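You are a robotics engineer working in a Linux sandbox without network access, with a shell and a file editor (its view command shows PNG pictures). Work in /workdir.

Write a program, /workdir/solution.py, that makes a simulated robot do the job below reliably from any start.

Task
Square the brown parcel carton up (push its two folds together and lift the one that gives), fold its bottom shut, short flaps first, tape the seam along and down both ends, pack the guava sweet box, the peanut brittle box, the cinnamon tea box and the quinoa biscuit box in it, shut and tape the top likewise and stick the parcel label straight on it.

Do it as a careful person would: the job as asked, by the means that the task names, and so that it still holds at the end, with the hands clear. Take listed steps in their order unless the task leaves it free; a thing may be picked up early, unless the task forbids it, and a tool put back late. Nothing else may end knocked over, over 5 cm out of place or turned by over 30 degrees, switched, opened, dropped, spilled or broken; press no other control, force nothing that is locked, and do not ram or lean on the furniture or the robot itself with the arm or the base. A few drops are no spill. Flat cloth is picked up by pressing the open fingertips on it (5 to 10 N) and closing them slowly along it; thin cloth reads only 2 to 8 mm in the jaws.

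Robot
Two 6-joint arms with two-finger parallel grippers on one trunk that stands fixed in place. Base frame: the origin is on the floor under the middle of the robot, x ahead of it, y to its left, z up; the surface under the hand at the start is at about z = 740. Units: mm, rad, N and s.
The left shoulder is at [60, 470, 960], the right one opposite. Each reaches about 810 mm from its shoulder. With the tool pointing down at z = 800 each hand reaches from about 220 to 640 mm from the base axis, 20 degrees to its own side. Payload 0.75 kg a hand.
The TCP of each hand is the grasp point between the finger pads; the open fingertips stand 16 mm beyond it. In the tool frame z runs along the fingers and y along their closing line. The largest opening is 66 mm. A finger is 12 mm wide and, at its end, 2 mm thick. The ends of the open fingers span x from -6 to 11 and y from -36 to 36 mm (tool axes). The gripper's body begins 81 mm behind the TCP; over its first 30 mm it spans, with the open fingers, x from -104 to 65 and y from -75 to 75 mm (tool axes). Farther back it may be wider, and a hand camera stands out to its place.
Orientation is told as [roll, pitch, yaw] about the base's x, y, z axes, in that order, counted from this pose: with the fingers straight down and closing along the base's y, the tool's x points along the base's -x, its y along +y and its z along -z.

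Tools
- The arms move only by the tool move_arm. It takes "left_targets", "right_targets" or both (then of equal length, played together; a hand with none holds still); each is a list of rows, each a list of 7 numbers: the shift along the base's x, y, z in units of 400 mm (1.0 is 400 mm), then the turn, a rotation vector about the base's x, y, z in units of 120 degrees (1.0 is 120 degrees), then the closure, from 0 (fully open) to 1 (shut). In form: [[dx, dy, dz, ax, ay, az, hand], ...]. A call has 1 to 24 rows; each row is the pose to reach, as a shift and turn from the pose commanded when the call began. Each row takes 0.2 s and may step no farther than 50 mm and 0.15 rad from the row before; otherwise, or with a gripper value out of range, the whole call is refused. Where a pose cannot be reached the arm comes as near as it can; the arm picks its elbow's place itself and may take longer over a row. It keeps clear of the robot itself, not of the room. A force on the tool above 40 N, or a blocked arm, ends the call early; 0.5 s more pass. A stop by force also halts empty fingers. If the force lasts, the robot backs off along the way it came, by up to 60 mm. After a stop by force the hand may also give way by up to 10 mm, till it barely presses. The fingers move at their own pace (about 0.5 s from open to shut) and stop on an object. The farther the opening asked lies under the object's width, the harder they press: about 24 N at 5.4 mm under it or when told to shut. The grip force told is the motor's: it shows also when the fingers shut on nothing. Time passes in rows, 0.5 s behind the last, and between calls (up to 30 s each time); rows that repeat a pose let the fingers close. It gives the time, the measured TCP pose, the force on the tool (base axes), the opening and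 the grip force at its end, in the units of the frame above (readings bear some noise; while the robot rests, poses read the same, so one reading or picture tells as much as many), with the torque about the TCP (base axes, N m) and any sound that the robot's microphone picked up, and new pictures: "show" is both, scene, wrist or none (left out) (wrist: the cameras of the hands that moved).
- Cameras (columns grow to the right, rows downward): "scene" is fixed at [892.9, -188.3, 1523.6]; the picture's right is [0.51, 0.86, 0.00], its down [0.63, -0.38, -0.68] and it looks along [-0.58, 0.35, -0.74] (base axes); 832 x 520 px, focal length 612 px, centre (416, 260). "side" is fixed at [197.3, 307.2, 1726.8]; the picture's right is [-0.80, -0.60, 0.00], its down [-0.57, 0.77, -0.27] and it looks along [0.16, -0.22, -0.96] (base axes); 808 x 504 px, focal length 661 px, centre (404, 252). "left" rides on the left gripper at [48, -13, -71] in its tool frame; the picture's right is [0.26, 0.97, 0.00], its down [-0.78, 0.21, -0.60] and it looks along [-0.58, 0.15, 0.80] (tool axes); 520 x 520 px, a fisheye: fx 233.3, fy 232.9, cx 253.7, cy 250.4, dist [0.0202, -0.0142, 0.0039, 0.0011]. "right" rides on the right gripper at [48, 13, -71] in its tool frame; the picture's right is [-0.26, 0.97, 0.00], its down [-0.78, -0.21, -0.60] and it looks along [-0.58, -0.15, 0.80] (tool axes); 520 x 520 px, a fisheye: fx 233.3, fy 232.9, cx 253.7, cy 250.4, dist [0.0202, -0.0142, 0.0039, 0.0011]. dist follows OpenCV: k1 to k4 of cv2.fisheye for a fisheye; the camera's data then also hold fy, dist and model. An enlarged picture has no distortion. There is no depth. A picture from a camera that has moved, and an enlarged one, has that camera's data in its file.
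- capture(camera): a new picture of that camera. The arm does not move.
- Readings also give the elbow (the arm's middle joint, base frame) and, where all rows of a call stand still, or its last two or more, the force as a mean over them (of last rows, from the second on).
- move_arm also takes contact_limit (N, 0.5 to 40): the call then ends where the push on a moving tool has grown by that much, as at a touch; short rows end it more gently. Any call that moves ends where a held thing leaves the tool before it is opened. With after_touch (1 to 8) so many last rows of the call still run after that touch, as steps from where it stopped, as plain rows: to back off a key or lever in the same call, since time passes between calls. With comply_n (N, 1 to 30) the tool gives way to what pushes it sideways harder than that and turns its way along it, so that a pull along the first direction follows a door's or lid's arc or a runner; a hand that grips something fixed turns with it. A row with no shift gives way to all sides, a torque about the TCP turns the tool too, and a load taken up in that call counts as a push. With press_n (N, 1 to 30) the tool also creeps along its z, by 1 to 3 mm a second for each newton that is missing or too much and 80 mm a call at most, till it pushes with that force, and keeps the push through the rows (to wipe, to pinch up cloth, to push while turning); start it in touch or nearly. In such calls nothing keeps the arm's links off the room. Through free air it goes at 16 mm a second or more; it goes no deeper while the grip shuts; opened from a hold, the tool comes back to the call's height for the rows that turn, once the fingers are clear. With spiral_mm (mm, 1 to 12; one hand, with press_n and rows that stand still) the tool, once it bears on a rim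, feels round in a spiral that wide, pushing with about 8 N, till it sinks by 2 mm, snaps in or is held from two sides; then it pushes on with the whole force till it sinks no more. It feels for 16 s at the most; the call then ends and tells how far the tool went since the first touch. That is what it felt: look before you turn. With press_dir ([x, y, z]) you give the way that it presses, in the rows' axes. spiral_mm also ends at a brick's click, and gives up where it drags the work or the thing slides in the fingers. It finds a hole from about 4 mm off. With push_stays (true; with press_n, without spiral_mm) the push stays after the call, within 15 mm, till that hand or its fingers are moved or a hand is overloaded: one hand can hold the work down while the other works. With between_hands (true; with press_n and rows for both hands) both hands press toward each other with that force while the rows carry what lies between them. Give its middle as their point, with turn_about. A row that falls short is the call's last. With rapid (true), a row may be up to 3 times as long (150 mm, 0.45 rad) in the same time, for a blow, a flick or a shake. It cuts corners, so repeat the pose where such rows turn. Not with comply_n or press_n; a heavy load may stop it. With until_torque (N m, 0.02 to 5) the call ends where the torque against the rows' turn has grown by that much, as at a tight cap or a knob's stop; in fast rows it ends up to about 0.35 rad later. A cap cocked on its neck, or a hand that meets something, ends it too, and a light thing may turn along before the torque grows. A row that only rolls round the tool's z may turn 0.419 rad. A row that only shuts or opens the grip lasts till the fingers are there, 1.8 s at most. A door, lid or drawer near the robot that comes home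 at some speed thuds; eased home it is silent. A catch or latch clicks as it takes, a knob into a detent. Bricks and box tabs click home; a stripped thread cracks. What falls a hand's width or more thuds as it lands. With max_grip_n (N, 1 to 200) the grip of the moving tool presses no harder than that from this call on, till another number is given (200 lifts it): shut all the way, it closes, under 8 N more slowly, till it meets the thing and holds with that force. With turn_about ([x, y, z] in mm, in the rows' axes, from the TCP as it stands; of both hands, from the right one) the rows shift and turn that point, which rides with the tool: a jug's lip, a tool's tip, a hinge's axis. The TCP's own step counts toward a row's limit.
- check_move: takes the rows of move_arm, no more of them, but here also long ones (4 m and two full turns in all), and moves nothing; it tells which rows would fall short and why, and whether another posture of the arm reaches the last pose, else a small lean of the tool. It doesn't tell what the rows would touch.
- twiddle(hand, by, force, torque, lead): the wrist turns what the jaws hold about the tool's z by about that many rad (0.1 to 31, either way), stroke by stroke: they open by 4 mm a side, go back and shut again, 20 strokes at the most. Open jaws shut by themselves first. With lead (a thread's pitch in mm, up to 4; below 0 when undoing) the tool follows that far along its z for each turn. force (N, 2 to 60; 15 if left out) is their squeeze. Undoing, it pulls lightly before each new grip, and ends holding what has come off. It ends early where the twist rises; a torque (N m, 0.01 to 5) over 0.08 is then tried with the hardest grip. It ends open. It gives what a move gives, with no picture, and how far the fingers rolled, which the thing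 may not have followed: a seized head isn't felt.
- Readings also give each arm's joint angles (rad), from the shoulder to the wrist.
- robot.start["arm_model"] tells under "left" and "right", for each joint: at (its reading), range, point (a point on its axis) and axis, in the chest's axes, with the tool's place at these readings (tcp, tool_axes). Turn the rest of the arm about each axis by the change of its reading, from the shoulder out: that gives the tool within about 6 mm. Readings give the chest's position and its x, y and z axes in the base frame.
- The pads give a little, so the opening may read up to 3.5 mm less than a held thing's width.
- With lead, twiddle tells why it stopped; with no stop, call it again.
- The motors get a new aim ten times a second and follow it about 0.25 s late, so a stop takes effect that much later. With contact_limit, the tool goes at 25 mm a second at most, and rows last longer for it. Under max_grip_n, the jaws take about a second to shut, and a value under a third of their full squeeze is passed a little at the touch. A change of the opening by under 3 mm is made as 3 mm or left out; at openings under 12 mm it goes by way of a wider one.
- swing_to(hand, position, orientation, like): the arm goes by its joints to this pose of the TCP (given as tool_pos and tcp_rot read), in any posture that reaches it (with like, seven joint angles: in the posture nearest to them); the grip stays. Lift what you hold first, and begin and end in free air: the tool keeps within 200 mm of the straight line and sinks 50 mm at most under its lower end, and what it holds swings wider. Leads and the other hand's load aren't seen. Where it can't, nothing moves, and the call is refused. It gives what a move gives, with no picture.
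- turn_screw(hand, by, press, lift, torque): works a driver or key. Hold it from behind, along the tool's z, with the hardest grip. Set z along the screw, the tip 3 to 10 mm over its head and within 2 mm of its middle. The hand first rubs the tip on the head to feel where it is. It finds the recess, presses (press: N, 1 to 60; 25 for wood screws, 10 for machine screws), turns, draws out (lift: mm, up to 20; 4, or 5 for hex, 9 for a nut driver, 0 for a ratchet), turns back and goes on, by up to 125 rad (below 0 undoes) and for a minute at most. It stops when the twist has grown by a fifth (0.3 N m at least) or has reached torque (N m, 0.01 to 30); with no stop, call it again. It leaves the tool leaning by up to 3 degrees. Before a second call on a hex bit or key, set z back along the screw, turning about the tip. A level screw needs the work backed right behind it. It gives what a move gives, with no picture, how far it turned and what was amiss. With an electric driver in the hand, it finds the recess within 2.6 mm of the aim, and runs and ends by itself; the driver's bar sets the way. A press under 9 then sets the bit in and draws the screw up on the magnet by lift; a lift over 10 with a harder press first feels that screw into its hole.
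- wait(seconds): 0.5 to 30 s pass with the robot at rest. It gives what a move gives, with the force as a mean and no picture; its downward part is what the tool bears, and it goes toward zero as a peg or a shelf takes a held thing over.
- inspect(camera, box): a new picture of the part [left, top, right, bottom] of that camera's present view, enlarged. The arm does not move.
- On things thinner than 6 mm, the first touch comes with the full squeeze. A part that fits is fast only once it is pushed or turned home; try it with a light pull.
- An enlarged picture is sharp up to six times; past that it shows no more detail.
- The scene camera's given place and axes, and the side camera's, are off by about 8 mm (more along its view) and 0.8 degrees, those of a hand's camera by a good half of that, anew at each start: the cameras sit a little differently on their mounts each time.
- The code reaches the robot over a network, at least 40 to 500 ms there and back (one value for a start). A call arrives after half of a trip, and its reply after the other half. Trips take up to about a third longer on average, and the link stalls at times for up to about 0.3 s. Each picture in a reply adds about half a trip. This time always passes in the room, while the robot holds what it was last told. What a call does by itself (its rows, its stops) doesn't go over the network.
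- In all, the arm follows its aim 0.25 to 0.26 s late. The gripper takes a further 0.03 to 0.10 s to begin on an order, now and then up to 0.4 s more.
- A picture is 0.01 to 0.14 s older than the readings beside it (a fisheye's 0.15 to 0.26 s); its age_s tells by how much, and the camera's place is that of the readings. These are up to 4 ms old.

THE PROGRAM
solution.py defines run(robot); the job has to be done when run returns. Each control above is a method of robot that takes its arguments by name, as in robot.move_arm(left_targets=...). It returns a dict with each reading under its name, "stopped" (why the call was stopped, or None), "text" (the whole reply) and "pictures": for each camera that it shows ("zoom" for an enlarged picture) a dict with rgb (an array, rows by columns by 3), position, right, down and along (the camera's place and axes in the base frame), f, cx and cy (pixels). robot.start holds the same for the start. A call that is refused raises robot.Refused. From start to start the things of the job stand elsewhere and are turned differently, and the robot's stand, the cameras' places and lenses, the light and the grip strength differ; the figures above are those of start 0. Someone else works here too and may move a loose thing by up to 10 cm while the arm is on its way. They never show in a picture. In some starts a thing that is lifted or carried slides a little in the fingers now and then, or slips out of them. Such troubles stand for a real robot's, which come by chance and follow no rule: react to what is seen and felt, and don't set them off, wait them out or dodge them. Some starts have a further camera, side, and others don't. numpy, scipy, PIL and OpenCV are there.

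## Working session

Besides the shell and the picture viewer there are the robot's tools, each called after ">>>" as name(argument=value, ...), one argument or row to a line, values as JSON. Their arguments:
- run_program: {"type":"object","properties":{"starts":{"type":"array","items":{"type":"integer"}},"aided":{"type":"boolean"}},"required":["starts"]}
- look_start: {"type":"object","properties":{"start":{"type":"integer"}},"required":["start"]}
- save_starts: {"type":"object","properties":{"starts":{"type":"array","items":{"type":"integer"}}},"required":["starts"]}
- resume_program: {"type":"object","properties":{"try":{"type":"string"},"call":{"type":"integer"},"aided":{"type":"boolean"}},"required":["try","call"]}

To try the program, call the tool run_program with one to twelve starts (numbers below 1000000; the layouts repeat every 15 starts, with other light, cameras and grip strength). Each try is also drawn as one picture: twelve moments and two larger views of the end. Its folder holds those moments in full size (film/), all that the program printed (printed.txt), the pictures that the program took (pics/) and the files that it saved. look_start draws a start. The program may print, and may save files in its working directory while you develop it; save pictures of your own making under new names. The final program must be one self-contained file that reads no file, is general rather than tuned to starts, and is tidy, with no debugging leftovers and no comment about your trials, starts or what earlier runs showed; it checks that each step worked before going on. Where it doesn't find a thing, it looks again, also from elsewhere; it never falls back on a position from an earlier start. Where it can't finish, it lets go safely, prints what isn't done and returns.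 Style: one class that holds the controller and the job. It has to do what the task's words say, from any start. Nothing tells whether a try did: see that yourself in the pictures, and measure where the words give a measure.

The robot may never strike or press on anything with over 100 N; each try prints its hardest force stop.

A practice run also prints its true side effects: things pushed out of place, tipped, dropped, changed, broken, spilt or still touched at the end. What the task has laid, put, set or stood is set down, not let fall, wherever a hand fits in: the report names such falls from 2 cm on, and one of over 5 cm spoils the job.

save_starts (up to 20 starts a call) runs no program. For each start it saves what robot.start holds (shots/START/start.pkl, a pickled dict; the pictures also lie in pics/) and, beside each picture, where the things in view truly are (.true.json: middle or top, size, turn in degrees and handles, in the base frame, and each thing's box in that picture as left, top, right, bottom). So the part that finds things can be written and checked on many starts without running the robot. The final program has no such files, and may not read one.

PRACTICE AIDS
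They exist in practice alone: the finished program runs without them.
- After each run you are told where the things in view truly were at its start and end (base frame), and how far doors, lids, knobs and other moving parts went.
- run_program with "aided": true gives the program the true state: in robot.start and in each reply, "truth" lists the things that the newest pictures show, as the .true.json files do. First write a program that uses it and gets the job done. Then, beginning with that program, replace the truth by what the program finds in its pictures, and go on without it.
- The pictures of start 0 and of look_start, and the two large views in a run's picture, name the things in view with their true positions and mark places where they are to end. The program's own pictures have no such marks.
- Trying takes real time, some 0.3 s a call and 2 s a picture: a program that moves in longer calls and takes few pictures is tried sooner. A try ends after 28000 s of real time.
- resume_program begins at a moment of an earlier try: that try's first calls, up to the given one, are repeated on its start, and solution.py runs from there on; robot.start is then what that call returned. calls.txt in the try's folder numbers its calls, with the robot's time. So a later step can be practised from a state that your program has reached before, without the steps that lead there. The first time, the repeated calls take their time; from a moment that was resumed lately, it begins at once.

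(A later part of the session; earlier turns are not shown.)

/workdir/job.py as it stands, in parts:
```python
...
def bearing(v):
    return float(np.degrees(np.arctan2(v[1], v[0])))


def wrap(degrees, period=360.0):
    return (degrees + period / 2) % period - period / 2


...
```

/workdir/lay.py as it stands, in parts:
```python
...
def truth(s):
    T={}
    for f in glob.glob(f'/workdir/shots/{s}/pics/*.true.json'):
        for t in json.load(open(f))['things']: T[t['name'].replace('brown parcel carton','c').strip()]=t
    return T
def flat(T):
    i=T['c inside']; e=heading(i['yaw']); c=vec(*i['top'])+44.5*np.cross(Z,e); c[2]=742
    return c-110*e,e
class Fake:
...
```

```bash
cd /workdir && ls runs | tr '\n' ' '; for r in 014 018 021 023; do f=$(ls -d runs/${r}_* | head -1); echo "=== $f"; cat $f/solution.py; done
```

```text
002_start4 003_start0 003_start1 003_start5 004_start1 005_start11 006_start11 007_start11 008_start11 009_start1 009_start11 010_start11 011_start0 011_start11 011_start5 011_start8 012_start0 013_start11 014_start11 015_start11 016_start11 017_start11 018_start11 019_start11 020_start11 021_start11 022_start11 023_start11 024_start11 025_start11 026_start11 027_start11 028_start11 029_start11 030_start11 031_start11 032_start11 033_start11 034_start11 035_start11 036_start11 037_start11 038_start11 039_start11 040_start11 041_start11 042_start11 043_start11 044_start11 045_start11 046_start11 047_start11 048_start11 049_start11 050_start11 051_start11 052_start11 053_start11 === runs/014_start11
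import sys; sys.path.insert(0,'/workdir')
from dv import *
def run(robot):
    d=D(robot,ck='013_start11/end')
    for h in HANDS: d.push[h]=d.push[h]*0.6
    c=vec(*d.T['c']['centre']); e=heading(d.T['c']['yaw']); n=np.cross(Z,e)   # e: from A to C
    A=c-110*e; B=c+110*e; A[2]=743; B[2]=744
    RL=d.aimed('left')[1]
    def show(k):
        d.rep(k); print('   tips',tipof(d,'left')-A,tipof(d,'right')-B); d.see(k,c+50*Z,300,cams=['side'])
    for th,F in [(15,8),(25,6),(35,5),(45,4),(55,3),(65,3),(75,2),(85,2),(90,2),(97,2)]:
        C=B+150*(e*np.cos(np.radians(th))+Z*np.sin(np.radians(th)))+2*e+2*Z; u=unit(C-A)
        RR=tool_axes(leaning(-e,28+th*0.42),x=-n)
        ok=d.move(Step(push=F*e),at(C,RR,push=-F*u),dwell=2,pace=8)
        if th in(25,45,65,90,97): show(f'c{th}')
        if th==90: d.ck('t90')
    d.move(Step(push=0*e),at(C+30*e,RR,push=0*e),dwell=2,pace=5); show('rel30')
    d.move(Step(push=0*e),at(C+60*e+40*Z,RR,push=0*e),dwell=2,pace=8); show('rel60')
    d.call('wait',seconds=10); show('wait')
    d.ck('end')
=== runs/018_start11
import sys; sys.path.insert(0,'/workdir')
from dv import *
def run(robot):
    d=D(robot,ck='014_start11/t90')
    c=vec(*d.T['c']['centre']); e=heading(d.T['c']['yaw']); n=np.cross(Z,e)   # e: from A to C
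    A=c-110*e; B=c+110*e; A[2]=743; B[2]=744
    RL=d.aimed('left')[1]; RR=d.aimed('right')[1]; C=tipof(d,'right'); A0=tipof(d,'left')
    def show(k):
        d.rep(k); print('   tips',tipof(d,'left')-B,tipof(d,'right')-B); d.see(k,c+80*Z,250,cams=['scene'])
    def go(th,F):
        a=np.radians(th-90); P=B+turn(n,th-90)@(A0-B); u=unit(C-P)
        return d.move(at(P,RL,push=F*u),at(C,RR,push=-F*u),dwell=1,pace=8)
    for th in (90,100,110,120,130,140):
        go(th,6)
        if th in(100,120,140): show(f'o{th}')
    for th,F in ((130,5),(120,4),(110,3),(100,3),(90,2)): go(th,F)
    show('back')
    d.move(at(A0-20*e,RL,push=0*e),at(C+30*e,RR,push=0*e),pace=6,dwell=2); show('rel')
    d.ck('end')
=== runs/021_start11
import sys; sys.path.insert(0,'/workdir')
from dv import *
def show(d,k,P):
    d.rep(k,['left']); d.see(k,P,230,cams=['scene'])
def run(robot):
    d=D(robot,ck='018_start11/end')
    d.move(Step(d.aimed('left')[0]+vec(0,40,150)),Step(d.aimed('right')[0]+vec(-40,-100,60)))
    d.move(right=Step(vec(300,-150,1000),DOWN,joints=True))
    O,F,th=truth_frame(d); a,b,h=F.T
    d.things['carton']=Box(O,F,vec(122,80,127))
    P=O+(75*np.sin(np.radians(th))+2)*b-75*np.cos(np.radians(th))*a-(126.5-55)*h
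    z=turn(Z,25)@h
    R=tool_axes(z,y=b)
    d.travel('left',at(P-75*z+22*Z,R,grip=0))
    d.move([at(P-30*z+22*Z,R),at(P,R)],pace=15,dwell=2); d.move(Step(grip=1),dwell=4); show(d,'pinch',O)
    d.ck('pinch')
    p0,R0=d.aimed('left')
    def carry(O2,F2):
        M=F2@F.T; return Step(O2+M@(p0-O),M@R0)
    G=np.stack([Y,X,Z*-1],1); G[:,1]=np.cross(G[:,2],G[:,0]); goal=vec(420,280,866.5)
    w=rotvec(G@F.T)
    d.move(carry(O+25*Z,F),pace=10,dwell=3); show(d,'lift',O)
    d.move([carry(O*(1-f)+goal*f+Z*(25+50*np.sin(np.pi*f)**.7),from_rotvec(w*f)@F) for f in(.15,.3,.5,.7,.85,.999)],pace=20,dwell=3)
    show(d,'hang',goal); truth_frame(d)
    d.move(carry(goal-2*Z,G),pace=5,dwell=3); show(d,'set',goal)
    d.move(Step(grip=0.6),dwell=3); d.move(Step(d.aimed('left')[0]-90*d.aimed('left')[1][:,2])); 
    O,F,th=truth_frame(d); show(d,'free',goal); d.ck('stand')
    a=unit(F[:,0]*vec(1,1,0)); b=np.cross(a,Z)   # a: to the left, b: away from the robot
    for s in (1,-1):
        H=O*vec(1,1,0)+s*112*a+913.5*Z; inw=-s*a
        R=tool_axes(-Z,x=-b)
        def pt(phi,r,off=4): return H+(r*np.cos(np.radians(phi))+off*np.sin(np.radians(phi)))*Z+(r*np.sin(np.radians(phi))-off*np.cos(np.radians(phi)))*inw+10*b
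        d.move([at(pt(0,110,25),R,grip=1),at(pt(0,68,14),R)],pace=25,dwell=1)
        d.move([at(pt(p,r),R) for p,r in((5,64),(20,58),(35,54),(50,50),(70,47),(90,45))],pace=6,dwell=1); show(d,f'f{s}_90',goal)
        d.move([at(pt(p,r,2),R) for p,r in((105,45),(120,45),(135,45),(142,45))],pace=6,dwell=2); show(d,f'f{s}_135',goal)
        d.move([at(pt(90,45),R),at(pt(90,45)+90*Z,R)],pace=15,dwell=1); O,F,th=truth_frame(d); show(d,f'f{s}_free',goal)
        a=unit(F[:,0]*vec(1,1,0)); b=np.cross(a,Z)
    d.ck('short')
=== runs/023_start11
import sys; sys.path.insert(0,'/workdir')
from dv import *
def show(d,k,P):
    d.rep(k); d.see(k,P,200,cams=['scene'])
def run(robot):
    d=D(robot,ck='022_start11/rel')
    d.move(right=Step(d.aimed('right')[0]+vec(-60,-140,30)))
    for k in HANDS:
        O,F,th=truth_frame(d); r=Rim(O,F); r.ang.update(left=47,right=53)
        arc=((45,56),(70,50),(90,46),(110,44),(125,44),(137,44))
        R=choose(d,'left',[r.on(k,p,x,3) for p,x in arc[::2]+arc[-1:]],[r.boxes(**{k:p}) for p,x in arc[::2]+arc[-1:]],leans=(0,10,20))
        d.things.update(r.boxes()); d.travel('left',at(r.on(k,45,56,3)+50*Z,R)); [d.things.pop(n) for n in r.boxes()]
        d.move([at(r.on(k,45,56,3)+8*Z,R)]+[at(r.on(k,p,x,2),R,push=-3*Z) for p,x in arc],pace=8,dwell=2); show(d,k+'135',r.C)
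        d.move([at(r.on(k,p,44,2),R,push=0*Z) for p in (115,90)]+[at(r.on(k,90,44,2)+100*Z,R)],pace=15,dwell=1); show(d,k+'free',r.C)
    O,F,th=truth_frame(d); r=Rim(O,F); r.ang.update(left=90,right=90); d.ck('short')
    arc=((0,64),(10,62),(20,58),(35,54),(50,52),(70,50),(90,50))
    job={'left':('far',25),'right':('near',45)}; Rs={}
    for h,(k,al) in job.items():
        sub=arc[::3]
        Rs[h]=choose(d,h,[r.on(k,p,x,4,al) for p,x in sub],[r.boxes(far=p,near=p) for p,x in sub],ok=lambda R:R[:,2]@r.hinge(k)[1]<-.15 and R[:,2]@r.a*side_of(h)>.3)
    d.things.update(r.boxes())
    for h,(k,al) in job.items(): d.travel(h,at(r.on(k,0,64,14,al),Rs[h],grip=1))
    for p,x in arc:
        d.move(*(at(r.on(k,p,x,4,al),Rs[h],push=-2*r.normal(k,p)) for h,(k,al) in job.items()),pace=6,dwell=2); show(d,f'a{p}',r.C)
        print('   gap',d.clearance('left',d.aim['left'],skip=list(d.things)))
    d.ck('a90')
    d.call('wait',seconds=20)
    d.move(*([at(r.on(k,50,52,4,al),Rs[h],push=0*Z),at(r.on(k,30,80,30,al),Rs[h])] for h,(k,al) in job.items()),pace=10,dwell=2); show(d,'rel',r.C); truth_frame(d)
    d.ck('rel')
```

```bash
cd /workdir && for r in 022 027 028 029 034 041 048; do f=$(ls -d runs/${r}_* | head -1); echo "=== $f"; cat $f/solution.py; done
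```

```text
=== runs/022_start11
import sys; sys.path.insert(0,'/workdir')
from dv import *
def show(d,k,P):
    d.rep(k); d.see(k,P,200,cams=['scene'])
def run(robot):
    d=D(robot,ck='021_start11/stand'); d.things.pop('carton')
    O,F,th=truth_frame(d); r=Rim(O,F); d.things.update(r.boxes())
    O2=O-85*r.a; r2=Rim(O2,F)
    arc=((0,64),(10,62),(20,58),(35,54),(50,50),(70,47),(90,45))
    Rs={}
    for h in HANDS:
        sub=arc[::3]
        Rs[h]=choose(d,h,[r2.on(h,p,x,4) for p,x in sub],[r2.boxes(left=p,right=p) for p,x in sub],ok=lambda R:R[:,2]@r2.hinge(h)[1]<-.3)
    for k in r.boxes(): d.things.pop(k)
    d.things['carton']=Box(O,F,vec(122,80,127))
    d.travel('left',at(r.on('left',0,64,30),Rs['left'],grip=1))
    d.travel('right',at(r2.on('right',0,64,10),Rs['right'],grip=1))
    d.things.pop('carton')
    d.move(at(r2.on('left',0,64,4),Rs['left']),at(r2.on('right',0,64,4),Rs['right']),pace=8,dwell=2); show(d,'a0',r2.C); d.ck('a0')
    for p,x in arc[1:]:
        d.move(*(at(r2.on(h,p,x,4),Rs[h],push=-2*r2.normal(h,p)) for h in HANDS),pace=6,dwell=2); show(d,f'a{p}',r2.C)
    d.ck('a90')
    d.move(*([at(r2.on(h,50,50,4),Rs[h],push=0*Z),at(r2.on(h,30,80,30),Rs[h])] for h in HANDS),pace=10,dwell=2); show(d,'rel',r2.C); truth_frame(d)
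    d.ck('rel')
=== runs/027_start11
import sys; sys.path.insert(0,'/workdir')
from dv import *
def show(d,k,P,pic=True):
    d.rep(k)
    if pic: d.see(k,P,200,cams=['scene'])
def run(robot):
    d=D(robot,ck='023_start11/short')
    O,F,th=truth_frame(d); r=Rim(O,F); r.ang.update(left=74,right=74)
    arc=((0,62),(10,61),(20,60),(30,58),(45,56),(60,54),(75,52),(90,50)); al=62
    RR=choose(d,'right',[r.on('near',p,x,4,al) for p,x in arc[::2]+arc[-1:]],[r.boxes(near=p) for p,x in arc[::2]+arc[-1:]],ok=lambda R:R[:,2]@r.b>.3 and R[:,2]@r.a>.4)
    R=tool_axes(leaning(r.b,6),x=-r.b); W=r.C+46*r.b
    d.things.update(r.boxes())
    d.travel('left',at(W-110*R[:,2],R,grip=0))
    d.move([at(W-30*R[:,2],R)],dwell=1)
    d.move(at(W-6*Z,R,push=-1*Z),pace=5,dwell=2); show(d,'wedge',r.C)
    d.travel('right',at(r.on('near',0,60,16,al),RR,grip=1))
    for (p,x),f in zip(arc,(2,6,7,6,5,4,3,3)):
        n=r.normal('near',p)
        d.move(Step(push=f*n*vec(1,1,0)-1*Z),at(r.on('near',p,x,3,al),RR,push=-f*n),pace=6,dwell=1); show(d,f'n{p}',r.C,p in(30,60,90))
    d.move(right=Step(push=-10*Z),dwell=2)
    d.move(Step(grip=0.3),dwell=2); d.move(at(W-110*R[:,2],R,push=0*Z),pace=15); show(d,'out',r.C); 
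    O,F,th=truth_frame(d); r=Rim(O,F); r.ang.update(left=90,right=90,near=90); d.ck('near')
    al2=-15
    RL=choose(d,'left',[r.on('far',p,x,4,al2) for p,x in arc[::2]+arc[-1:]],[r.boxes(far=p) for p,x in arc[::2]+arc[-1:]],ok=lambda R:R[:,2]@r.b<-.15 and R[:,2]@r.a<-.2)
    d.things.update(r.boxes()); d.travel('left',at(r.on('far',0,60,16,al2),RL,grip=1))
    for (p,x),f in zip(arc,(2,6,7,6,5,4,3,3)):
        n=r.normal('far',p)
        d.move(at(r.on('far',p,x,3,al2),RL,push=-f*n-2*Z),Step(push=f*n*vec(1,1,0)*.7-10*Z),pace=6,dwell=1); show(d,f'f{p}',r.C,p in(20,45,90))
    d.ck('far')
    d.move(*([at(r.on(k,50,52,4,a),R_,push=0*Z),at(r.on(k,45,70,40,a),R_)] for k,a,R_ in(('far',al2,RL),('near',al,RR))),pace=10,dwell=2); show(d,'rel',r.C); truth_frame(d)
    d.ck('rel')
=== runs/028_start11
import sys; sys.path.insert(0,'/workdir')
from dv import *
def show(d,k,P,pic=True):
    d.rep(k)
    if pic: d.see(k,P,200,cams=['scene'])
def run(robot):
    d=D(robot,ck='027_start11/near')
    O,F,th=truth_frame(d); r=Rim(O,F); r.ang.update(left=90,right=90,near=90)
    arc=((0,62),(10,61),(20,60),(30,58),(45,56),(60,54),(75,52),(90,50)); al=62; RR=d.aimed('right')[1]
    al2=-15
    RL=choose(d,'left',[r.on('far',p,x,4,al2) for p,x in arc[::2]+arc[-1:]],[r.boxes(far=p) for p,x in arc[::2]+arc[-1:]],ok=lambda R:R[:,2]@r.b<-.3 and R[:,2]@r.a<-.1)
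    d.move([at(r.on('far',0,115,-20,al2),RL,grip=1),at(r.on('far',0,110,16,al2),RL),at(r.on('far',0,62,14,al2),RL)])
    for (p,x),f in zip(arc,(2,6,7,6,5,4,3,3)):
        n=r.normal('far',p)
        d.move(at(r.on('far',p,x,3,al2),RL,push=-f*n-1*Z),Step(push=f*n*vec(1,1,0)*.7-10*Z),pace=6,dwell=1); show(d,f'f{p}',r.C,p in(20,45,90))
    d.ck('far')
    d.move(*([at(r.on(k,50,52,4,a),R_,push=0*Z),at(r.on(k,45,70,40,a),R_)] for k,a,R_ in(('far',al2,RL),('near',al,RR))),pace=10,dwell=2); show(d,'rel',r.C)
    O,F,th=truth_frame(d); r=Rim(O,F); r.ang.update(left=90,right=90,near=50,far=50)
    for k in r.boxes(): d.things.pop(k,0)
    d.things['carton']=Box(O-12*F[:,2]*-1*0,F,vec(116,80,127))
    d.move(Step(d.aimed('left')[0]+vec(0,40,50)),Step(d.aimed('right')[0]+vec(-10,-50,30)))
    g=d.T['red tape gun']; u=heading(g['yaw']); v=np.cross(Z,u); G=vec(*g['centre']); P=G-50*u-13*v
    R=tool_axes(leaning(u,42),x=u)
    d.travel('left',Step(P+80*Z,R,grip=0.2)); d.move(Step(P,R),pace=12,dwell=2); show(d,'gun',P)
    d.move(Step(grip=1),dwell=4); d.move(Step(P+60*Z,R,push=3.5*Z),pace=10,dwell=2); show(d,'lift',P)
    d.gsign=1; c,Gt=gun_in_tool(d); print(c,Gt*100); d.r=r.__dict__
    d.ck('gun')
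=== runs/029_start11
import sys; sys.path.insert(0,'/workdir')
from dv import *
def run(robot):
    d=D(robot,ck='028_start11/gun'); O,F,th=truth_frame(d); r=Rim(O,F); r.ang.update(left=90,right=90,near=50,far=50)
    c,G=gun_in_tool(d); roller=c+G@ROLLER; m=r.a; top=r.C+2*Z
    def gun(k,size=130):
        d.see(k,tipof(d,'left',roller),size,cams=['scene']); c2,G2=gun_in_tool(d); p,R=d.pose('left')
        print('   turned',np.degrees(rotvec(G.T@G2)),'roller',(p+R@(c2+G2@ROLLER)-top)@np.stack([r.a,r.b,Z],1)); d.rep(k)
    RR=tool_axes(leaning(r.a,48),x=Z); H=top-88*r.a
    print(inverse('right',H+40*Z,RR),inverse('right',H+40*Z,tool_axes(leaning(r.a,48),x=-Z)))
    if not within_range(inverse('right',H+40*Z,RR),.1): RR=tool_axes(leaning(r.a,48),x=-Z)
    d.travel('right',at(H+95*Z-20*r.a,RR,grip=0.05))
    d.move(right=[at(H+50*Z,RR),at(H+35*Z,RR,push=-2*Z),at(H+18*Z,RR,grip=.2,push=-4*Z),at(H,RR,grip=.3,push=-10*Z)],pace=6,dwell=2); d.see('hold',top,200,['scene']); d.rep('hold')
    W=3.5*Z
    p=top+30*m+12*Z
    d.move(Step(d.aimed('left')[0]+150*Z))
    d.move(at(p+60*m+60*Z,gunR(G,m,20),roller,joints=True),pace=15,spin=.07); d.move(at(p+20*Z,gunR(G,m,20),roller),pace=12,dwell=2); gun('above')
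    c,G=gun_in_tool(d); roller=c+G@ROLLER; d.gun=c,G
    d.move(at(p,gunR(G,m,20),roller,push=W-7*Z),pace=4,dwell=3); gun('down'); d.ck('down')
    d.move(at(p+40*m,gunR(G,m,30),roller),pace=5,dwell=2); gun('mid')
    E=top+114*m
    d.move(at(E+12*Z-3*m,gunR(G,m,50),roller),pace=5,dwell=2); gun('edge'); d.ck('edge')
    st=[]
    for g in (30,60,90):
        n=Z*np.cos(np.radians(g))+m*np.sin(np.radians(g)); st.append(at(E+12*n,gunR(G,m,60),roller,push=W-5*n))
    d.move(st,pace=4,dwell=1); d.move(at(E+12*m-45*Z,gunR(G,m,60),roller),pace=5,dwell=2); gun('wall'); d.ck('wall')
=== runs/034_start11
import sys; sys.path.insert(0,'/workdir')
from dv import *
def run(robot):
    d=D(robot,ck='029_start11/down'); O,F,th=truth_frame(d); r=Rim(O,F)
    x0=(-57.5,-2,52.5,0); c,G=held(x0); roller=c+G@ROLLER; m=r.a; top=r.C+2*Z; W=3.5*Z; ax=np.stack([r.a,r.b,Z],1)
    def say(k):
        p,R=d.pose('left'); u=R@G[:,0]; print(k,d.ncall,'rigid',(p+R@roller-top)@ax,'beta %.0f'%np.degrees(np.arctan2(-u@m,-u[2])),d.force('left'),d.width('left'))
    E=top+109*m-2*Z
    for b in (90,95,100,105,110): print(b,[within_range(inverse('left',*at(E+14.5*m-z*Z,gunR(G,m,b),roller)[:2])) for z in(0,30,60)])
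    d.move([at(top+a*m+12*Z,gunR(G,m,10),roller,push=W-4*Z) for a in(42,80)],pace=5,dwell=1); say('a80')
    d.move(at(top+100*m+12*Z,gunR(G,m,45),roller,push=W-3*Z),pace=4,spin=.06,dwell=1); say('a100')
    for g,b,f in ((0,60,3),(30,70,2.5),(60,85,2.5),(90,97,4)):
        n=Z*np.cos(np.radians(g))+m*np.sin(np.radians(g)); d.move(at(E+14.5*n,gunR(G,m,b),roller,push=W-f*n),pace=3,spin=.06,dwell=1); say(f'g{g}')
    d.ck('g90')
    for z in (10,20,30,40,50):
        d.move(at(E+14.5*m-z*Z,gunR(G,m,97),roller,push=W-5*m),pace=4,dwell=1); say(f'z{z}')
    d.ck('wall')
    for b in (80,65,55,45,35):
        d.move(at(E+14.5*m-50*Z,gunR(G,m,b),roller,push=W-3*m),pace=4,spin=.06,dwell=1); say(f'b{b}')
    d.move(at(E+50*m-50*Z,gunR(G,m,45),roller,push=W),pace=6,dwell=2); say('off'); d.see('off',E,130,['scene','left']); d.ck('off')
=== runs/041_start11
import sys; sys.path.insert(0,'/workdir')
from dv import *
GUN=np.array([[30+27*i,14+27*j,0,34] for i,j in((1,0),(-1,0),(0,1),(0,-1))]+[[135,-44.5,12,17],[135,-44.5,-12,17],[95,-22,0,30]],float)
def run(robot):
    d=D(robot,ck='040_start11/up'); O,F,th=truth_frame(d); r=Rim(O,F)
    d.things['carton']=Box(O+38*F[:,2],F,vec(114,79,90))
    u=heading(-14); v=np.cross(Z,u); P=vec(451,610,769)-52*u-13*v; R=tool_axes(leaning(u,42),x=u)
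    d.travel('left',Step(P+80*Z,R,grip=0.2)); d.move(Step(P,R),pace=12,dwell=2); d.move(Step(grip=1),dwell=4); d.move([Step(P+60*Z,R,push=3.5*Z),Step(P+230*Z,R)],pace=15)
    m=r.a; top=r.C+2*Z; W=3.5*Z; ax=np.stack([r.a,r.b,Z],1)
    c,G=held((-57,-2,53,0)); d.load['left']=np.c_[c+GUN[:,:3]@G.T,GUN[:,3]]
    d.move(at(top+260*m+30*Z,gunR(G,m,20),c+G@ROLLER,joints=True),dwell=1)
    x0=fit_held(d.look('left'),(-57,-2,53,0)); print(x0); c,G=held(x0); roller=c+G@ROLLER
    def say(k):
        p,R=d.pose('left'); u=R@G[:,0]; print(k,d.ncall,(p+R@roller-top)@ax,'beta %.0f'%np.degrees(np.arctan2(-u@m,-u[2])),d.width('left'))
    H=top-75*r.a-60*r.b; way=r.a+.9*r.b; RR=tool_axes(leaning(way,62),x=Z)
    d.travel('right',at(H+50*Z-20*way,RR,grip=.7)); d.things.pop('carton')
    d.move(right=[at(H+12*Z,RR),at(H,RR,push=-8*Z)],pace=6,dwell=2); d.rep('hold',['right'])
    def g(a,z,b,sk=0,f=None,n=None): return at(top+a*m+z*Z,turn(m,-sk)@gunR(G,m,b),roller,push=None if f is None else W-f*n)
    d.move([g(0,35,10),g(-100,30,0),g(-135,20,-12),g(-140,-15,-25,4),g(-138,-58,-28,4)],pace=15,dwell=1); say('beside'); d.see('beside',top,260,['scene']); d.ck('beside')
    d.move(g(-126,-58,-28,4,2.5,-m),pace=3,dwell=2); say('touch')
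    for z in (-40,-22,-4):
        d.move(g(-126,z,-28,4),pace=4,dwell=1); say(f'z{z}')
    for a,b in ((60,-15),(30,-5),(0,5)):
        n=Z*np.cos(np.radians(a))-m*np.sin(np.radians(a)); d.move(g(-110+16*n@m,-2+16*n[2],b,0,2,n),pace=3,dwell=1); say(f'g{a}')
    d.move(g(-90,12,10,0,3,Z),pace=4,dwell=1); say('a90')
    d.move(g(-40,12,10),pace=8,dwell=1); say('a40')
    d.move([g(-30,40,10,0,0,Z),g(60,100,20),g(200,100,20)],pace=15); say('off')
    p,R=d.aimed('right'); d.move(right=[Step(p+15*Z,push=0*Z),Step(p+40*Z-40*r.a)],pace=10)
    d.move(right=at(top-190*m+10*Z,tool_axes(leaning(m,55),x=Z),grip=0,joints=True),dwell=1); d.see('end',top,260,['right']); d.ck('end')
=== runs/048_start11
import sys; sys.path.insert(0,'/workdir')
from dv import *
def run(robot):
    d=D(robot,ck='044_start11/end'); O,F,th=truth_frame(d); r=Rim(O,F)
    m=r.a; top=r.C+2*Z; W=3.5*Z; ax=np.stack([r.a,r.b,Z],1)
    x0=fit_held(d.look('left'),(-60,-2,53,0)); print(x0); c,G=held(x0); roller=c+G@ROLLER
    tq=lambda: vec(*d.reading['left_wrist_torque'])@d.pose('left')[1][:,2]
    def say(k,look=False):
        p,R=d.pose('left'); u=R@G[:,0]; print(k,d.ncall,(p+R@roller-top)@ax,'beta %.0f'%np.degrees(np.arctan2(-u@m,-u[2])),d.width('left'),'tq %.2f'%tq(),fit_held(d.look('left'),x0) if look else '')
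        return (p+R@roller-top)@ax
    def g(a,z,b,sk=0,f=None,n=Z): return at(top+a*m+z*Z,turn(m,-4 if b<-15 else 0)@gunR(G,m,b),roller,push=None if f is None else W-f*n)
    H=top-75*r.a-60*r.b; way=r.a+.9*r.b; RR=tool_axes(leaning(way,62),x=Z)
    d.move(right=[at(top-170*m+40*Z-40*r.b,RR,grip=.7,joints=True),at(H+50*Z-20*way,RR)])
    d.move(right=[at(H+12*Z,RR),at(H,RR,push=-12*Z)],pace=6,dwell=2); d.rep('hold',['right'])
    B=-24
    d.move([g(0,35,10),g(-100,30,0),g(-135,20,-12),g(-140,-15,B),g(-134,-48,B)],pace=15,dwell=1); say('beside'); t0=tq(); a=-110
    d.move(g(a,-48,B,0,8,-m),pace=3,dwell=1); say('touch')
    for z in (-48,-48,-36,-24,-12,-2):
        N=(t0-tq())/.1; a+=float(np.clip((5-N)*3.5,-4,6))
        d.move(g(a,z,B),pace=3,dwell=1); say(f'z{z} a{a:.0f}')
    d.move([g(-130,0,B,0,0),g(-122,18,-10),g(-104,20,5)],pace=6,dwell=1); say('over',True)
    d.move(g(-104,12,10,0,6),pace=3,dwell=1); say('top')
    d.move(g(-40,12,10),pace=8,dwell=1); say('a40'); truth_frame(d)
    d.move([g(-30,40,10,0,0,Z),g(60,100,20),g(200,100,20)],pace=15); say('off')
    p,R=d.aimed('right'); d.move(right=[Step(p+15*Z,push=0*Z),Step(p+40*Z-40*r.a)],pace=10)
    d.move(right=at(top-190*m+10*Z,tool_axes(leaning(m,55),x=Z),grip=0,joints=True),dwell=1); d.see('end',top,260,['right'])
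    x0=fit_held(d.look('left'),x0); print(x0)
    u=heading(-14); v=np.cross(Z,u); P=vec(458,601,769)+x0[0]*u-13*v; R=tool_axes(leaning(u,43),x=u)@turn(Z,0)
    d.things['carton']=Box(O+38*F[:,2],F,vec(114,79,90))
    d.move(g(350,120,20),pace=20); d.move(Step(P+200*Z,R,joints=True)); d.move(Step(P+35*Z,R),pace=15); d.move(Step(P+1*Z,R,push=0*Z),pace=5,dwell=2); d.rep('gun down',['left'])
    d.move(Step(grip=.3),dwell=3); d.load['left']=np.zeros((0,4)); d.move(Step(P+90*Z,R),pace=15); d.ck('gunback')
    O,F,th=truth_frame(d); r=Rim(O,F)
    for k,t in d.T.items():
        if k.endswith(' box') or 'feeder' in k or 'gun' in k: d.things[k]=level_box(t['centre'],t['yaw'],t['size'])
    def pair(O,a,up,lam,gap=0,f=0,grip=None):
        out=[]
        for h in HANDS:
            n=a*side_of(h); z=n*np.cos(np.radians(lam))-up*np.sin(np.radians(lam))
            out.append(at(O+25*up-n*(114+gap+6*abs(np.sin(np.radians(lam)))),tool_axes(z,x=up),vec(0,0,16),push=f*n,grip=grip))
        return out
    goal=vec(415,258,792.5); a2=heading(78); f=9
    def way(s):
        W=[pair(O+40*Z,r.a,Z,4,f=f)]
        for t in np.linspace(0,1,13)[1:]:
            a=turn(Z,t*(78-bearing(r.a)))@r.a; c=O*(1-t)+goal*t; c[2]=906 if t<.7 else 906-(t-.7)*270
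            W.append(pair(c,a,turn(a,s*180*t)@Z,np.interp(t,[0,.5,.7,1],[4,0,-5,-48]),f=f))
        return W
    for h,st,w in zip(HANDS,pair(O+40*Z,r.a,Z,25,45,grip=.1),zip(*way(-1))): d.travel(h,st,then=w)
    d.things.pop('carton')
    for lam in (16,10):
        d.move(*pair(O,r.a,Z,lam,8),pace=15,dwell=1); d.move(*pair(O,r.a,Z,lam,0,f),pace=3,dwell=2)
        d.move(*pair(O+15*Z,r.a,Z,lam,0,f),pace=4,dwell=1); print('lam',lam); truth_frame(d); d.move(*pair(O,r.a,Z,lam,0,f),pace=4,dwell=1); d.move(*pair(O,r.a,Z,lam,8),pace=4)
    d.move(*pair(O,r.a,Z,4,8),pace=15,dwell=1); d.move(*pair(O,r.a,Z,4,0,f),pace=3,dwell=2); d.rep('hug'); d.ck('hug')
    W=way(-1)
    d.move(*W[0],pace=10,dwell=1); d.rep('lift'); truth_frame(d)
    d.move(*zip(*W[1:7]),pace=15,spin=.09,dwell=1); d.rep('half'); truth_frame(d)
    d.move(*zip(*W[7:]),pace=15,spin=.09,dwell=1); d.rep('round'); truth_frame(d)
    d.move(*pair(goal-1*Z,a2,-Z,-48,0,f),pace=5,dwell=2); d.rep('down')
    d.move(*pair(goal,a2,-Z,-48,3,0),pace=3,dwell=1); d.move(*pair(goal+40*Z,a2,-Z,-48,40,0),pace=15); truth_frame(d); d.see('up',O,260,['scene']); d.ck('up')
```

```bash
cd /workdir && for r in 049 050 052 053; do f=$(ls -d runs/${r}_* | head -1); echo "=== $f"; cat $f/solution.py; done; cat lay.py
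```

```text
=== runs/049_start11
import sys; sys.path.insert(0,'/workdir')
from dv import *
def run(robot):
    d=D(robot,ck='048_start11/gunback'); O,F,th=truth_frame(d); r=Rim(O,F)
    for k,t in d.T.items():
        if k.endswith(' box') or 'feeder' in k: d.things[k]=level_box(t['centre'],t['yaw'],t['size'])
    d.things['gun']=level_box((450,610,769),-14,(300,130,56)); d.things['carton']=Box(O+38*F[:,2],F,vec(114,79,90))
    def one(h,form,c,a,th,gap=0,f=0,grip=None):
        roll,lam=form; M=turn(a,th); x=turn(a,th+roll)@-Z; H=c+M@(15*Z-44*np.cross(a,Z))
        n=a*side_of(h); z=n*np.cos(np.radians(lam))-x*np.sin(np.radians(lam))
        return at(H-n*(114+gap+6*np.sin(np.radians(abs(lam)))),tool_axes(z,x=x),vec(0,0,16),push=f*n,grip=grip)
    goal=vec(420,262,819); f=9; a=r.a; keys=[(O+30*Z,a,0,30,0,.3),(O,a,0),(O+15*Z,a,0,0,f)]
    for t in np.linspace(0,1,7)[1:]:
        c=O*(1-t)+goal*t; c[2]=755+126.5*np.cos(t*np.pi/2)+79*np.sin(t*np.pi/2); keys.append((c,a,90*t,0,f))
    keys+=[(goal,a,90),(goal+20*Z,a,90,30)]; form={}
    for h in HANDS:
        forms=[(roll,lam) for lam in (0,12) for roll in range(-45,315,30)]; paths=[[one(h,fm,*k) for k in keys] for fm in forms]
        p=d.choose(h,paths,skip=('carton',),grip=.3); form[h]=forms[[x is p for x in paths].index(True)]; print(h,form[h],d.ease(h,p)[0])
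        d.travel(h,p[0],then=p[1:])
    pair=lambda *k:[one(h,form[h],*k) for h in HANDS]; W=[pair(*k) for k in keys[2:-2]]
    d.things.pop('carton')
    d.move(*pair(O,a,0,8),pace=15,dwell=1); d.move(*pair(O,a,0,0,f),pace=3,dwell=2); d.rep('hug'); d.ck('hug')
    d.move(*W[0],pace=6,dwell=1); d.rep('lift'); truth_frame(d)
    d.move(*zip(*W[1:]),pace=12,spin=.08,dwell=1); d.rep('round'); truth_frame(d)
    d.move(*pair(goal-2*Z,a,90,0,f),pace=5,dwell=1); d.rep('down')
    d.move(*pair(goal,a,90,3,0),pace=3,dwell=1); d.move(*pair(goal+20*Z,a,90,30,0),pace=15)
    if DRY: d.frame=goal,turn(a,90)@F,90
    O,F,th=truth_frame(d); d.ck('side')
    d.things['carton']=Box(O+38*F[:,2],F,vec(114,79,90))
    d.travel('right',Step(vec(300,-150,1000),DOWN))
    h=-F[:,2]; P=O+77*Z-(126.5-55)*h; z=turn(Z,25)@h; R=tool_axes(z,y=Z)
    a=unit(np.cross(Z,h)); F=np.stack([a,np.cross(h,a),h],1)
    d.travel('left',at(P-75*z+22*Z,R,grip=0)); d.things.pop('carton')
    d.move([at(P-30*z+22*Z,R),at(P,R)],pace=15,dwell=2); d.move(Step(grip=1),dwell=4); d.rep('pinch',['left'])
    p0,R0=d.aimed('left')
    def carry(O2,F2):
        M=F2@F.T; return Step(O2+M@(p0-O),M@R0)
    a=heading(85); G=np.stack([a,np.cross(-Z,a),-Z],1); goal=vec(410,330,792.5); w=rotvec(G@F.T)
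    d.move(carry(O+25*Z,F),pace=10,dwell=1)
    d.move([carry(O*(1-f)+goal*f+Z*(25+25*np.sin(np.pi*f)**.7),from_rotvec(w*f)@F) for f in(.15,.3,.5,.7,.85,.999)],pace=20,dwell=2); truth_frame(d)
    d.move(carry(goal-1*Z,G),pace=5,dwell=2); d.rep('set',['left'])
    d.move(Step(grip=0.6),dwell=3); d.move(Step(d.aimed('left')[0]-90*d.aimed('left')[1][:,2])); truth_frame(d); d.ck('stand')
    for k,t in d.T.items():
        if k.endswith(' box') or 'feeder' in k or 'label' in k or 'board' in k: print(k,t['centre'],t['yaw'],t['size'])
=== runs/050_start11
import sys; sys.path.insert(0,'/workdir')
from dv import *
def run(robot):
    d=D(robot,ck='048_start11/gunback'); O,F,th=truth_frame(d); r=Rim(O,F); top=r.C+2*Z
    for k,t in d.T.items():
        if k.endswith(' box'): d.things[k]=level_box(t['centre'],t['yaw'],t['size'])
    d.things['gun']=level_box((450,610,769),-14,(300,130,56)); d.things['carton']=Box(O+38*F[:,2],F,vec(114,79,90))
    t=d.T['parcel label']; print(t); L=vec(*t['centre']); e=heading(t['yaw']+90)
    def lab(k,P,size=110,cams=('scene','left')):
        d.see(k,P,size,cams); d.rep(k,['left']); t=d.T['parcel label']; print('   label',{k:v for k,v in t.items() if k not in('name','box')})
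    def ori(e,p): return tool_axes(leaning(e,90-p),x=np.cross(e,Z))
    d.travel('right',Step(vec(300,-250,1000),DOWN))
    P=L-(57-14)*e; R=ori(e,15)
    d.travel('left',at(P-50*R[:,2]+10*Z,R,grip=.55),then=[at(P,R)])
    d.move([at(P-25*R[:,2],R),at(P,R)],pace=8,dwell=2); lab('around',L); d.ck('around')
    d.move(Step(grip=1),dwell=4); lab('pinch',L)
    d.move(at(P-10*e+3*Z,R),pace=2,dwell=2); lab('pull10',L)
    d.move(at(P-40*e+15*Z,R),pace=5,dwell=2); lab('pull40',L); d.ck('pulled')
    R2=ori(r.b,15); Q=top-(72-14)*r.b
    d.move([at(P-40*e+170*Z,R),at(Q+70*Z,R2,joints=True)],pace=15,dwell=2); lab('over',top); d.ck('over')
=== runs/052_start11
import sys; sys.path.insert(0,'/workdir')
from dv import *
def run(robot):
    d=D(robot,ck='051_start11/laid'); O,F,th=truth_frame(d); r=Rim(O,F); top=r.C+2*Z; ax=np.stack([r.a,r.b,Z],1)
    def lab(k,P=top,size=110,cams=('scene',)):
        d.see(k,P,size,cams); t=d.T['parcel label']; print('   tip',(tipof(d,'left')-top)@ax,d.force('left'),d.width('left'),'label',(t['centre']-top)@ax,t['yaw'],t['tilt'],vec(*t['foot_top_z'])-top[2])
    def ori(e,p): return tool_axes(leaning(e,90-p),x=np.cross(e,Z))
    def g(b,z,p,**k): return at(top+b*r.b+z*Z,ori(r.b,p),**k)
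    H=top-28*r.a-5*r.b; way=heading(68); RR=tool_axes(leaning(way,68),x=Z)
    d.travel('right',at(H+40*Z-20*way,RR,grip=1),then=[at(H,RR)],skip=('left',))
    d.move(right=[at(H+10*Z,RR),at(H,RR,push=-7*Z)],pace=5,dwell=2); d.rep('hold',['right']); lab('hold'); d.ck('hold')
    d.move(g(-56,10,25,grip=.8),dwell=3); lab('open')
    for b in (-62,-70,-80,-95):
        d.move(g(b,9,25),pace=2,dwell=1); lab(f'b{-b}')
    d.ck('free')
    d.move(g(-130,30,25),pace=8,dwell=1); lab('b130')
=== runs/053_start11
import sys; sys.path.insert(0,'/workdir')
from dv import *
GOODS=('guava sweet box','cinnamon tea box','peanut brittle box','quinoa biscuit box')
def run(robot):
    d=D(robot,ck='049_start11/stand'); O,F,th=truth_frame(d); r=Rim(O,F)
    def box(n):
        if not DRY: d.call('capture',camera='scene'); d.call('capture',camera='side')
        t=d.T[n]; d.things[n]=level_box(t['centre'],t['yaw'],t['size']); return d.things[n]
    for n in GOODS+('goods board',): t=d.T[n]; d.things[n]=level_box(t['centre'],t['yaw'],t['size'])
    d.things['feeder']=level_box((545,-36,778),-110,(110,135,78)); d.things.pop('carton',0); d.things.update(r.boxes())
    def hold(B,form,up=0,db=0*Z,**k):
        lean,flip,shift=form; u,v,w=B.axes.T; u=u*flip
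        R=tool_axes(u*np.sin(np.radians(lean))-w*np.cos(np.radians(lean)),x=u)
        return at(B.centre-shift*u+(B.half[2]-20)*w+up*Z+db,R,vec(0,0,16),**k)
    def carry(h,n,forms,goals,way):
        B=d.things[n]; wid=2*B.half[1]; form=None
        forms=[f for f in forms if max(d.ease(h,[hold(G,(f[0],1,f[2]),*w) for w in way])[0] for G in goals)>10]
        paths=[[hold(B,f,60),hold(B,f)] for f in forms]
        try: p=d.choose(h,paths,skip=(n,),grip=0,enough=12)
        except Trouble: return False
        if d.ease(h,p)[0]<8: return False
        form=forms[[x is p for x in paths].index(True)]; f2=(form[0],1,form[2])
        paths=[[hold(G,f2,*w) for w in way] for G in goals]; p2=max(paths,key=lambda p:d.ease(h,p)[0]); G=goals[[x is p2 for x in paths].index(True)]
        print(h,n,form,[round(d.clearance(h,q,1-wid/66,(n,),False)[0]) for q in d.ease(h,p2)[1][::3]])
        d.travel(h,hold(B,form,60,grip=0),then=p[1:]); d.things.pop(n)
        d.move(**{h:hold(B,form)},pace=12,dwell=2); d.move(**{h:Step(grip=1)},dwell=6,max_grip_n=8); d.rep('grasp',[h]); print('  grip',d.reading[h+'_grasp_force'])
        d.move(**{h:hold(B,form,60)},pace=15); d.grip[h]=1
        s=hold(B,form); c=[s.R.T@(B.centre+i*(B.half[0]-20)*B.axes[:,0]-s.p) for i in(1,-1)]; d.load[h]=np.c_[c,[32,32]]
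        d.travel(h,p2[0],then=p2[1:]); d.load[h]=np.zeros((0,4))
        d.move(**{h:p2[1:-1]},pace=12,dwell=1); d.rep('above',[h])
        d.move(**{h:p2[-1]},pace=4,dwell=2); d.rep('down',[h])
        if h=='left': d.see(n[:3]+'_down',r.C,150,['side',h])
        g=1-(wid+7)/66; d.move(**{h:Step(grip=g)},dwell=3); d.move(**{h:[hold(G,f2,30),hold(G,f2,way[0][0])]},pace=15)
        if DRY: d.T[n]=dict(d.T[n],centre=G.centre,yaw=bearing(G.axes[:,0]))
        if h=='left': d.move(Step(d.aimed(h)[0]+vec(-60,130,30)))
        B=box(n); print('   at',(B.centre-O)@np.stack([r.a,r.b,Z],1),bearing(B.axes[:,0])-bearing(r.a),d.T[n]['tilt']); return True
    for n,(i,j) in zip(GOODS,((1,1),(-1,1),(1,-1),(-1,-1))):
        half=d.things[n].half; M=turn(r.a,-21*j)
        ax=M@np.stack([i*r.a,i*np.cross(Z,r.a),Z],1); foot=O*vec(1,1,0)+748*Z+48*i*r.a+19*j*r.b
        G=Box(foot+half[1]*j*(M@r.b)+half[2]*(M@Z),ax,half)
        way=[(u,db*j*r.b) for u,db in((205,-10),(140,-10),(105,5),(85,5),(55,-4),(35,-4),(12,0),(-1,0))]
        forms=[(10,1,12),(10,-1,12)]
        if not carry('left',n,forms,[G],way):
            d.travel('left',Step(vec(300,400,1100),DOWN))
            carry('right',n,[(l,f,0) for l in(0,-15,15,-30,30) for f in(1,-1)],[level_box((370,80,740+half[2]),y,2*half) for y in(100,280)],[(60,),(12,),(-1,)])
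            d.travel('right',Step(vec(300,-250,1000),DOWN))
            print(carry('left',n,forms,[G],way))
        d.see(n[:3],r.C,150,['side']); O,F,th=truth_frame(d); r=Rim(O,F); d.things.update(r.boxes()); d.ck(n[:3])
import json,glob,pickle
from job import *
np.set_printoptions(precision=1,suppress=True,linewidth=220)
GOODS=('guava sweet box','peanut brittle box','cinnamon tea box','quinoa biscuit box')
def truth(s):
    T={}
    for f in glob.glob(f'/workdir/shots/{s}/pics/*.true.json'):
        for t in json.load(open(f))['things']: T[t['name'].replace('brown parcel carton','c').strip()]=t
    return T
def flat(T):
    i=T['c inside']; e=heading(i['yaw']); c=vec(*i['top'])+44.5*np.cross(Z,e); c[2]=742
    return c-110*e,e
class Fake:
    def __init__(s,k): s.start=pickle.load(open(f'/workdir/shots/{k}/start.pkl','rb'))
def things(T):
    o={}
    for n in GOODS+('goods board','red tape gun','label feeder'):
        if n in T: o[n]=level_box(T[n]['centre'],T[n]['yaw'],T[n]['size'])
    L=T['parcel label']; o['label']=level_box((*L['centre'][:2],778),L['yaw'],(76,114,76))
    o['label feeder']=level_box(vec(*L['centre'][:2],777)+25*heading(L['yaw']+90),L['yaw'],(110,118,75))
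    return o
```

```bash
cd /workdir && cat runs/013_start11/solution.py; python3 - <<'E'
import lay,numpy as np
from job import *
for s in range(15):
    T=lay.truth(s); A,e=lay.flat(T); c=A+185*e
    g=T['red tape gun'];L=T['parcel label'];b=T['goods board']
    print(s,'carton',np.round(c[:2]),round(wrap(bearing(e)+90)),'gun',np.round(g['centre'][:2]),round(g['yaw']),'label',np.round(L['centre'][:2]),round(wrap(L['yaw']+90)),'board',np.round(b['centre'][:2]),round(b['yaw']), 'side' in lay.Fake(s).start['pictures'])
print([k for k in T])
E
```

```text
import sys; sys.path.insert(0,'/workdir')
from dv import *
def run(robot):
    d=D(robot); d.cached()
    c=vec(*d.T['c']['centre']); e=heading(d.T['c']['yaw']); n=np.cross(Z,e)   # e: from A to C
    A=c-110*e; C=c+260*e; A[2]=743; C[2]=751
    RL=tool_axes(leaning(e,45),x=-n); RR=tool_axes(leaning(-e,28),x=-n)
    d.move(at(A-15*e+80*Z,RL,grip=1,joints=True),at(C+10*e+80*Z,RR,grip=1,joints=True))
    d.move(at(A-8*e+8*Z,RL),at(C+8*e+8*Z,RR),dwell=2)
    d.move(at(A-6*e,RL),at(C+6*e,RR),dwell=3,pace=5)
    def show(k):
        d.rep(k); print('   tips',tipof(d,'left')-A,tipof(d,'right')-C)
        zoomh(d,k+'l','left',tipof(d,'left'),45); zoomh(d,k+'r','right',tipof(d,'right'),45); d.see(k,cams=['side'])
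    show('a0')
    d.move(at(A-2*e,RL,push=3*e),at(C+2*e,RR,push=-3*e),dwell=3,pace=2); show('a1'); d.ck('touch')
    for i,(F,up) in enumerate([(6,2),(8,10),(12,10),(16,10),(20,10),(25,10),(30,10)]):
        u=unit(C+up*Z-A)
        ok=d.move(at(A-2*e,RL,push=F*u),at(C+2*e+up*Z,RR,push=-F*u),dwell=3,pace=3); show(f'b{i}')
        if not ok or d.T['c left wall']['now']>8: break
    d.ck('end')
0 carton [453. 221.] 34 gun [452. 592.] -2 label [548. -21.] -6 board [ 389. -116.] -92 TrueTraceback (most recent call last):
  File "<stdin>", line 5, in <module>
KeyError: 'red tape gun'
```

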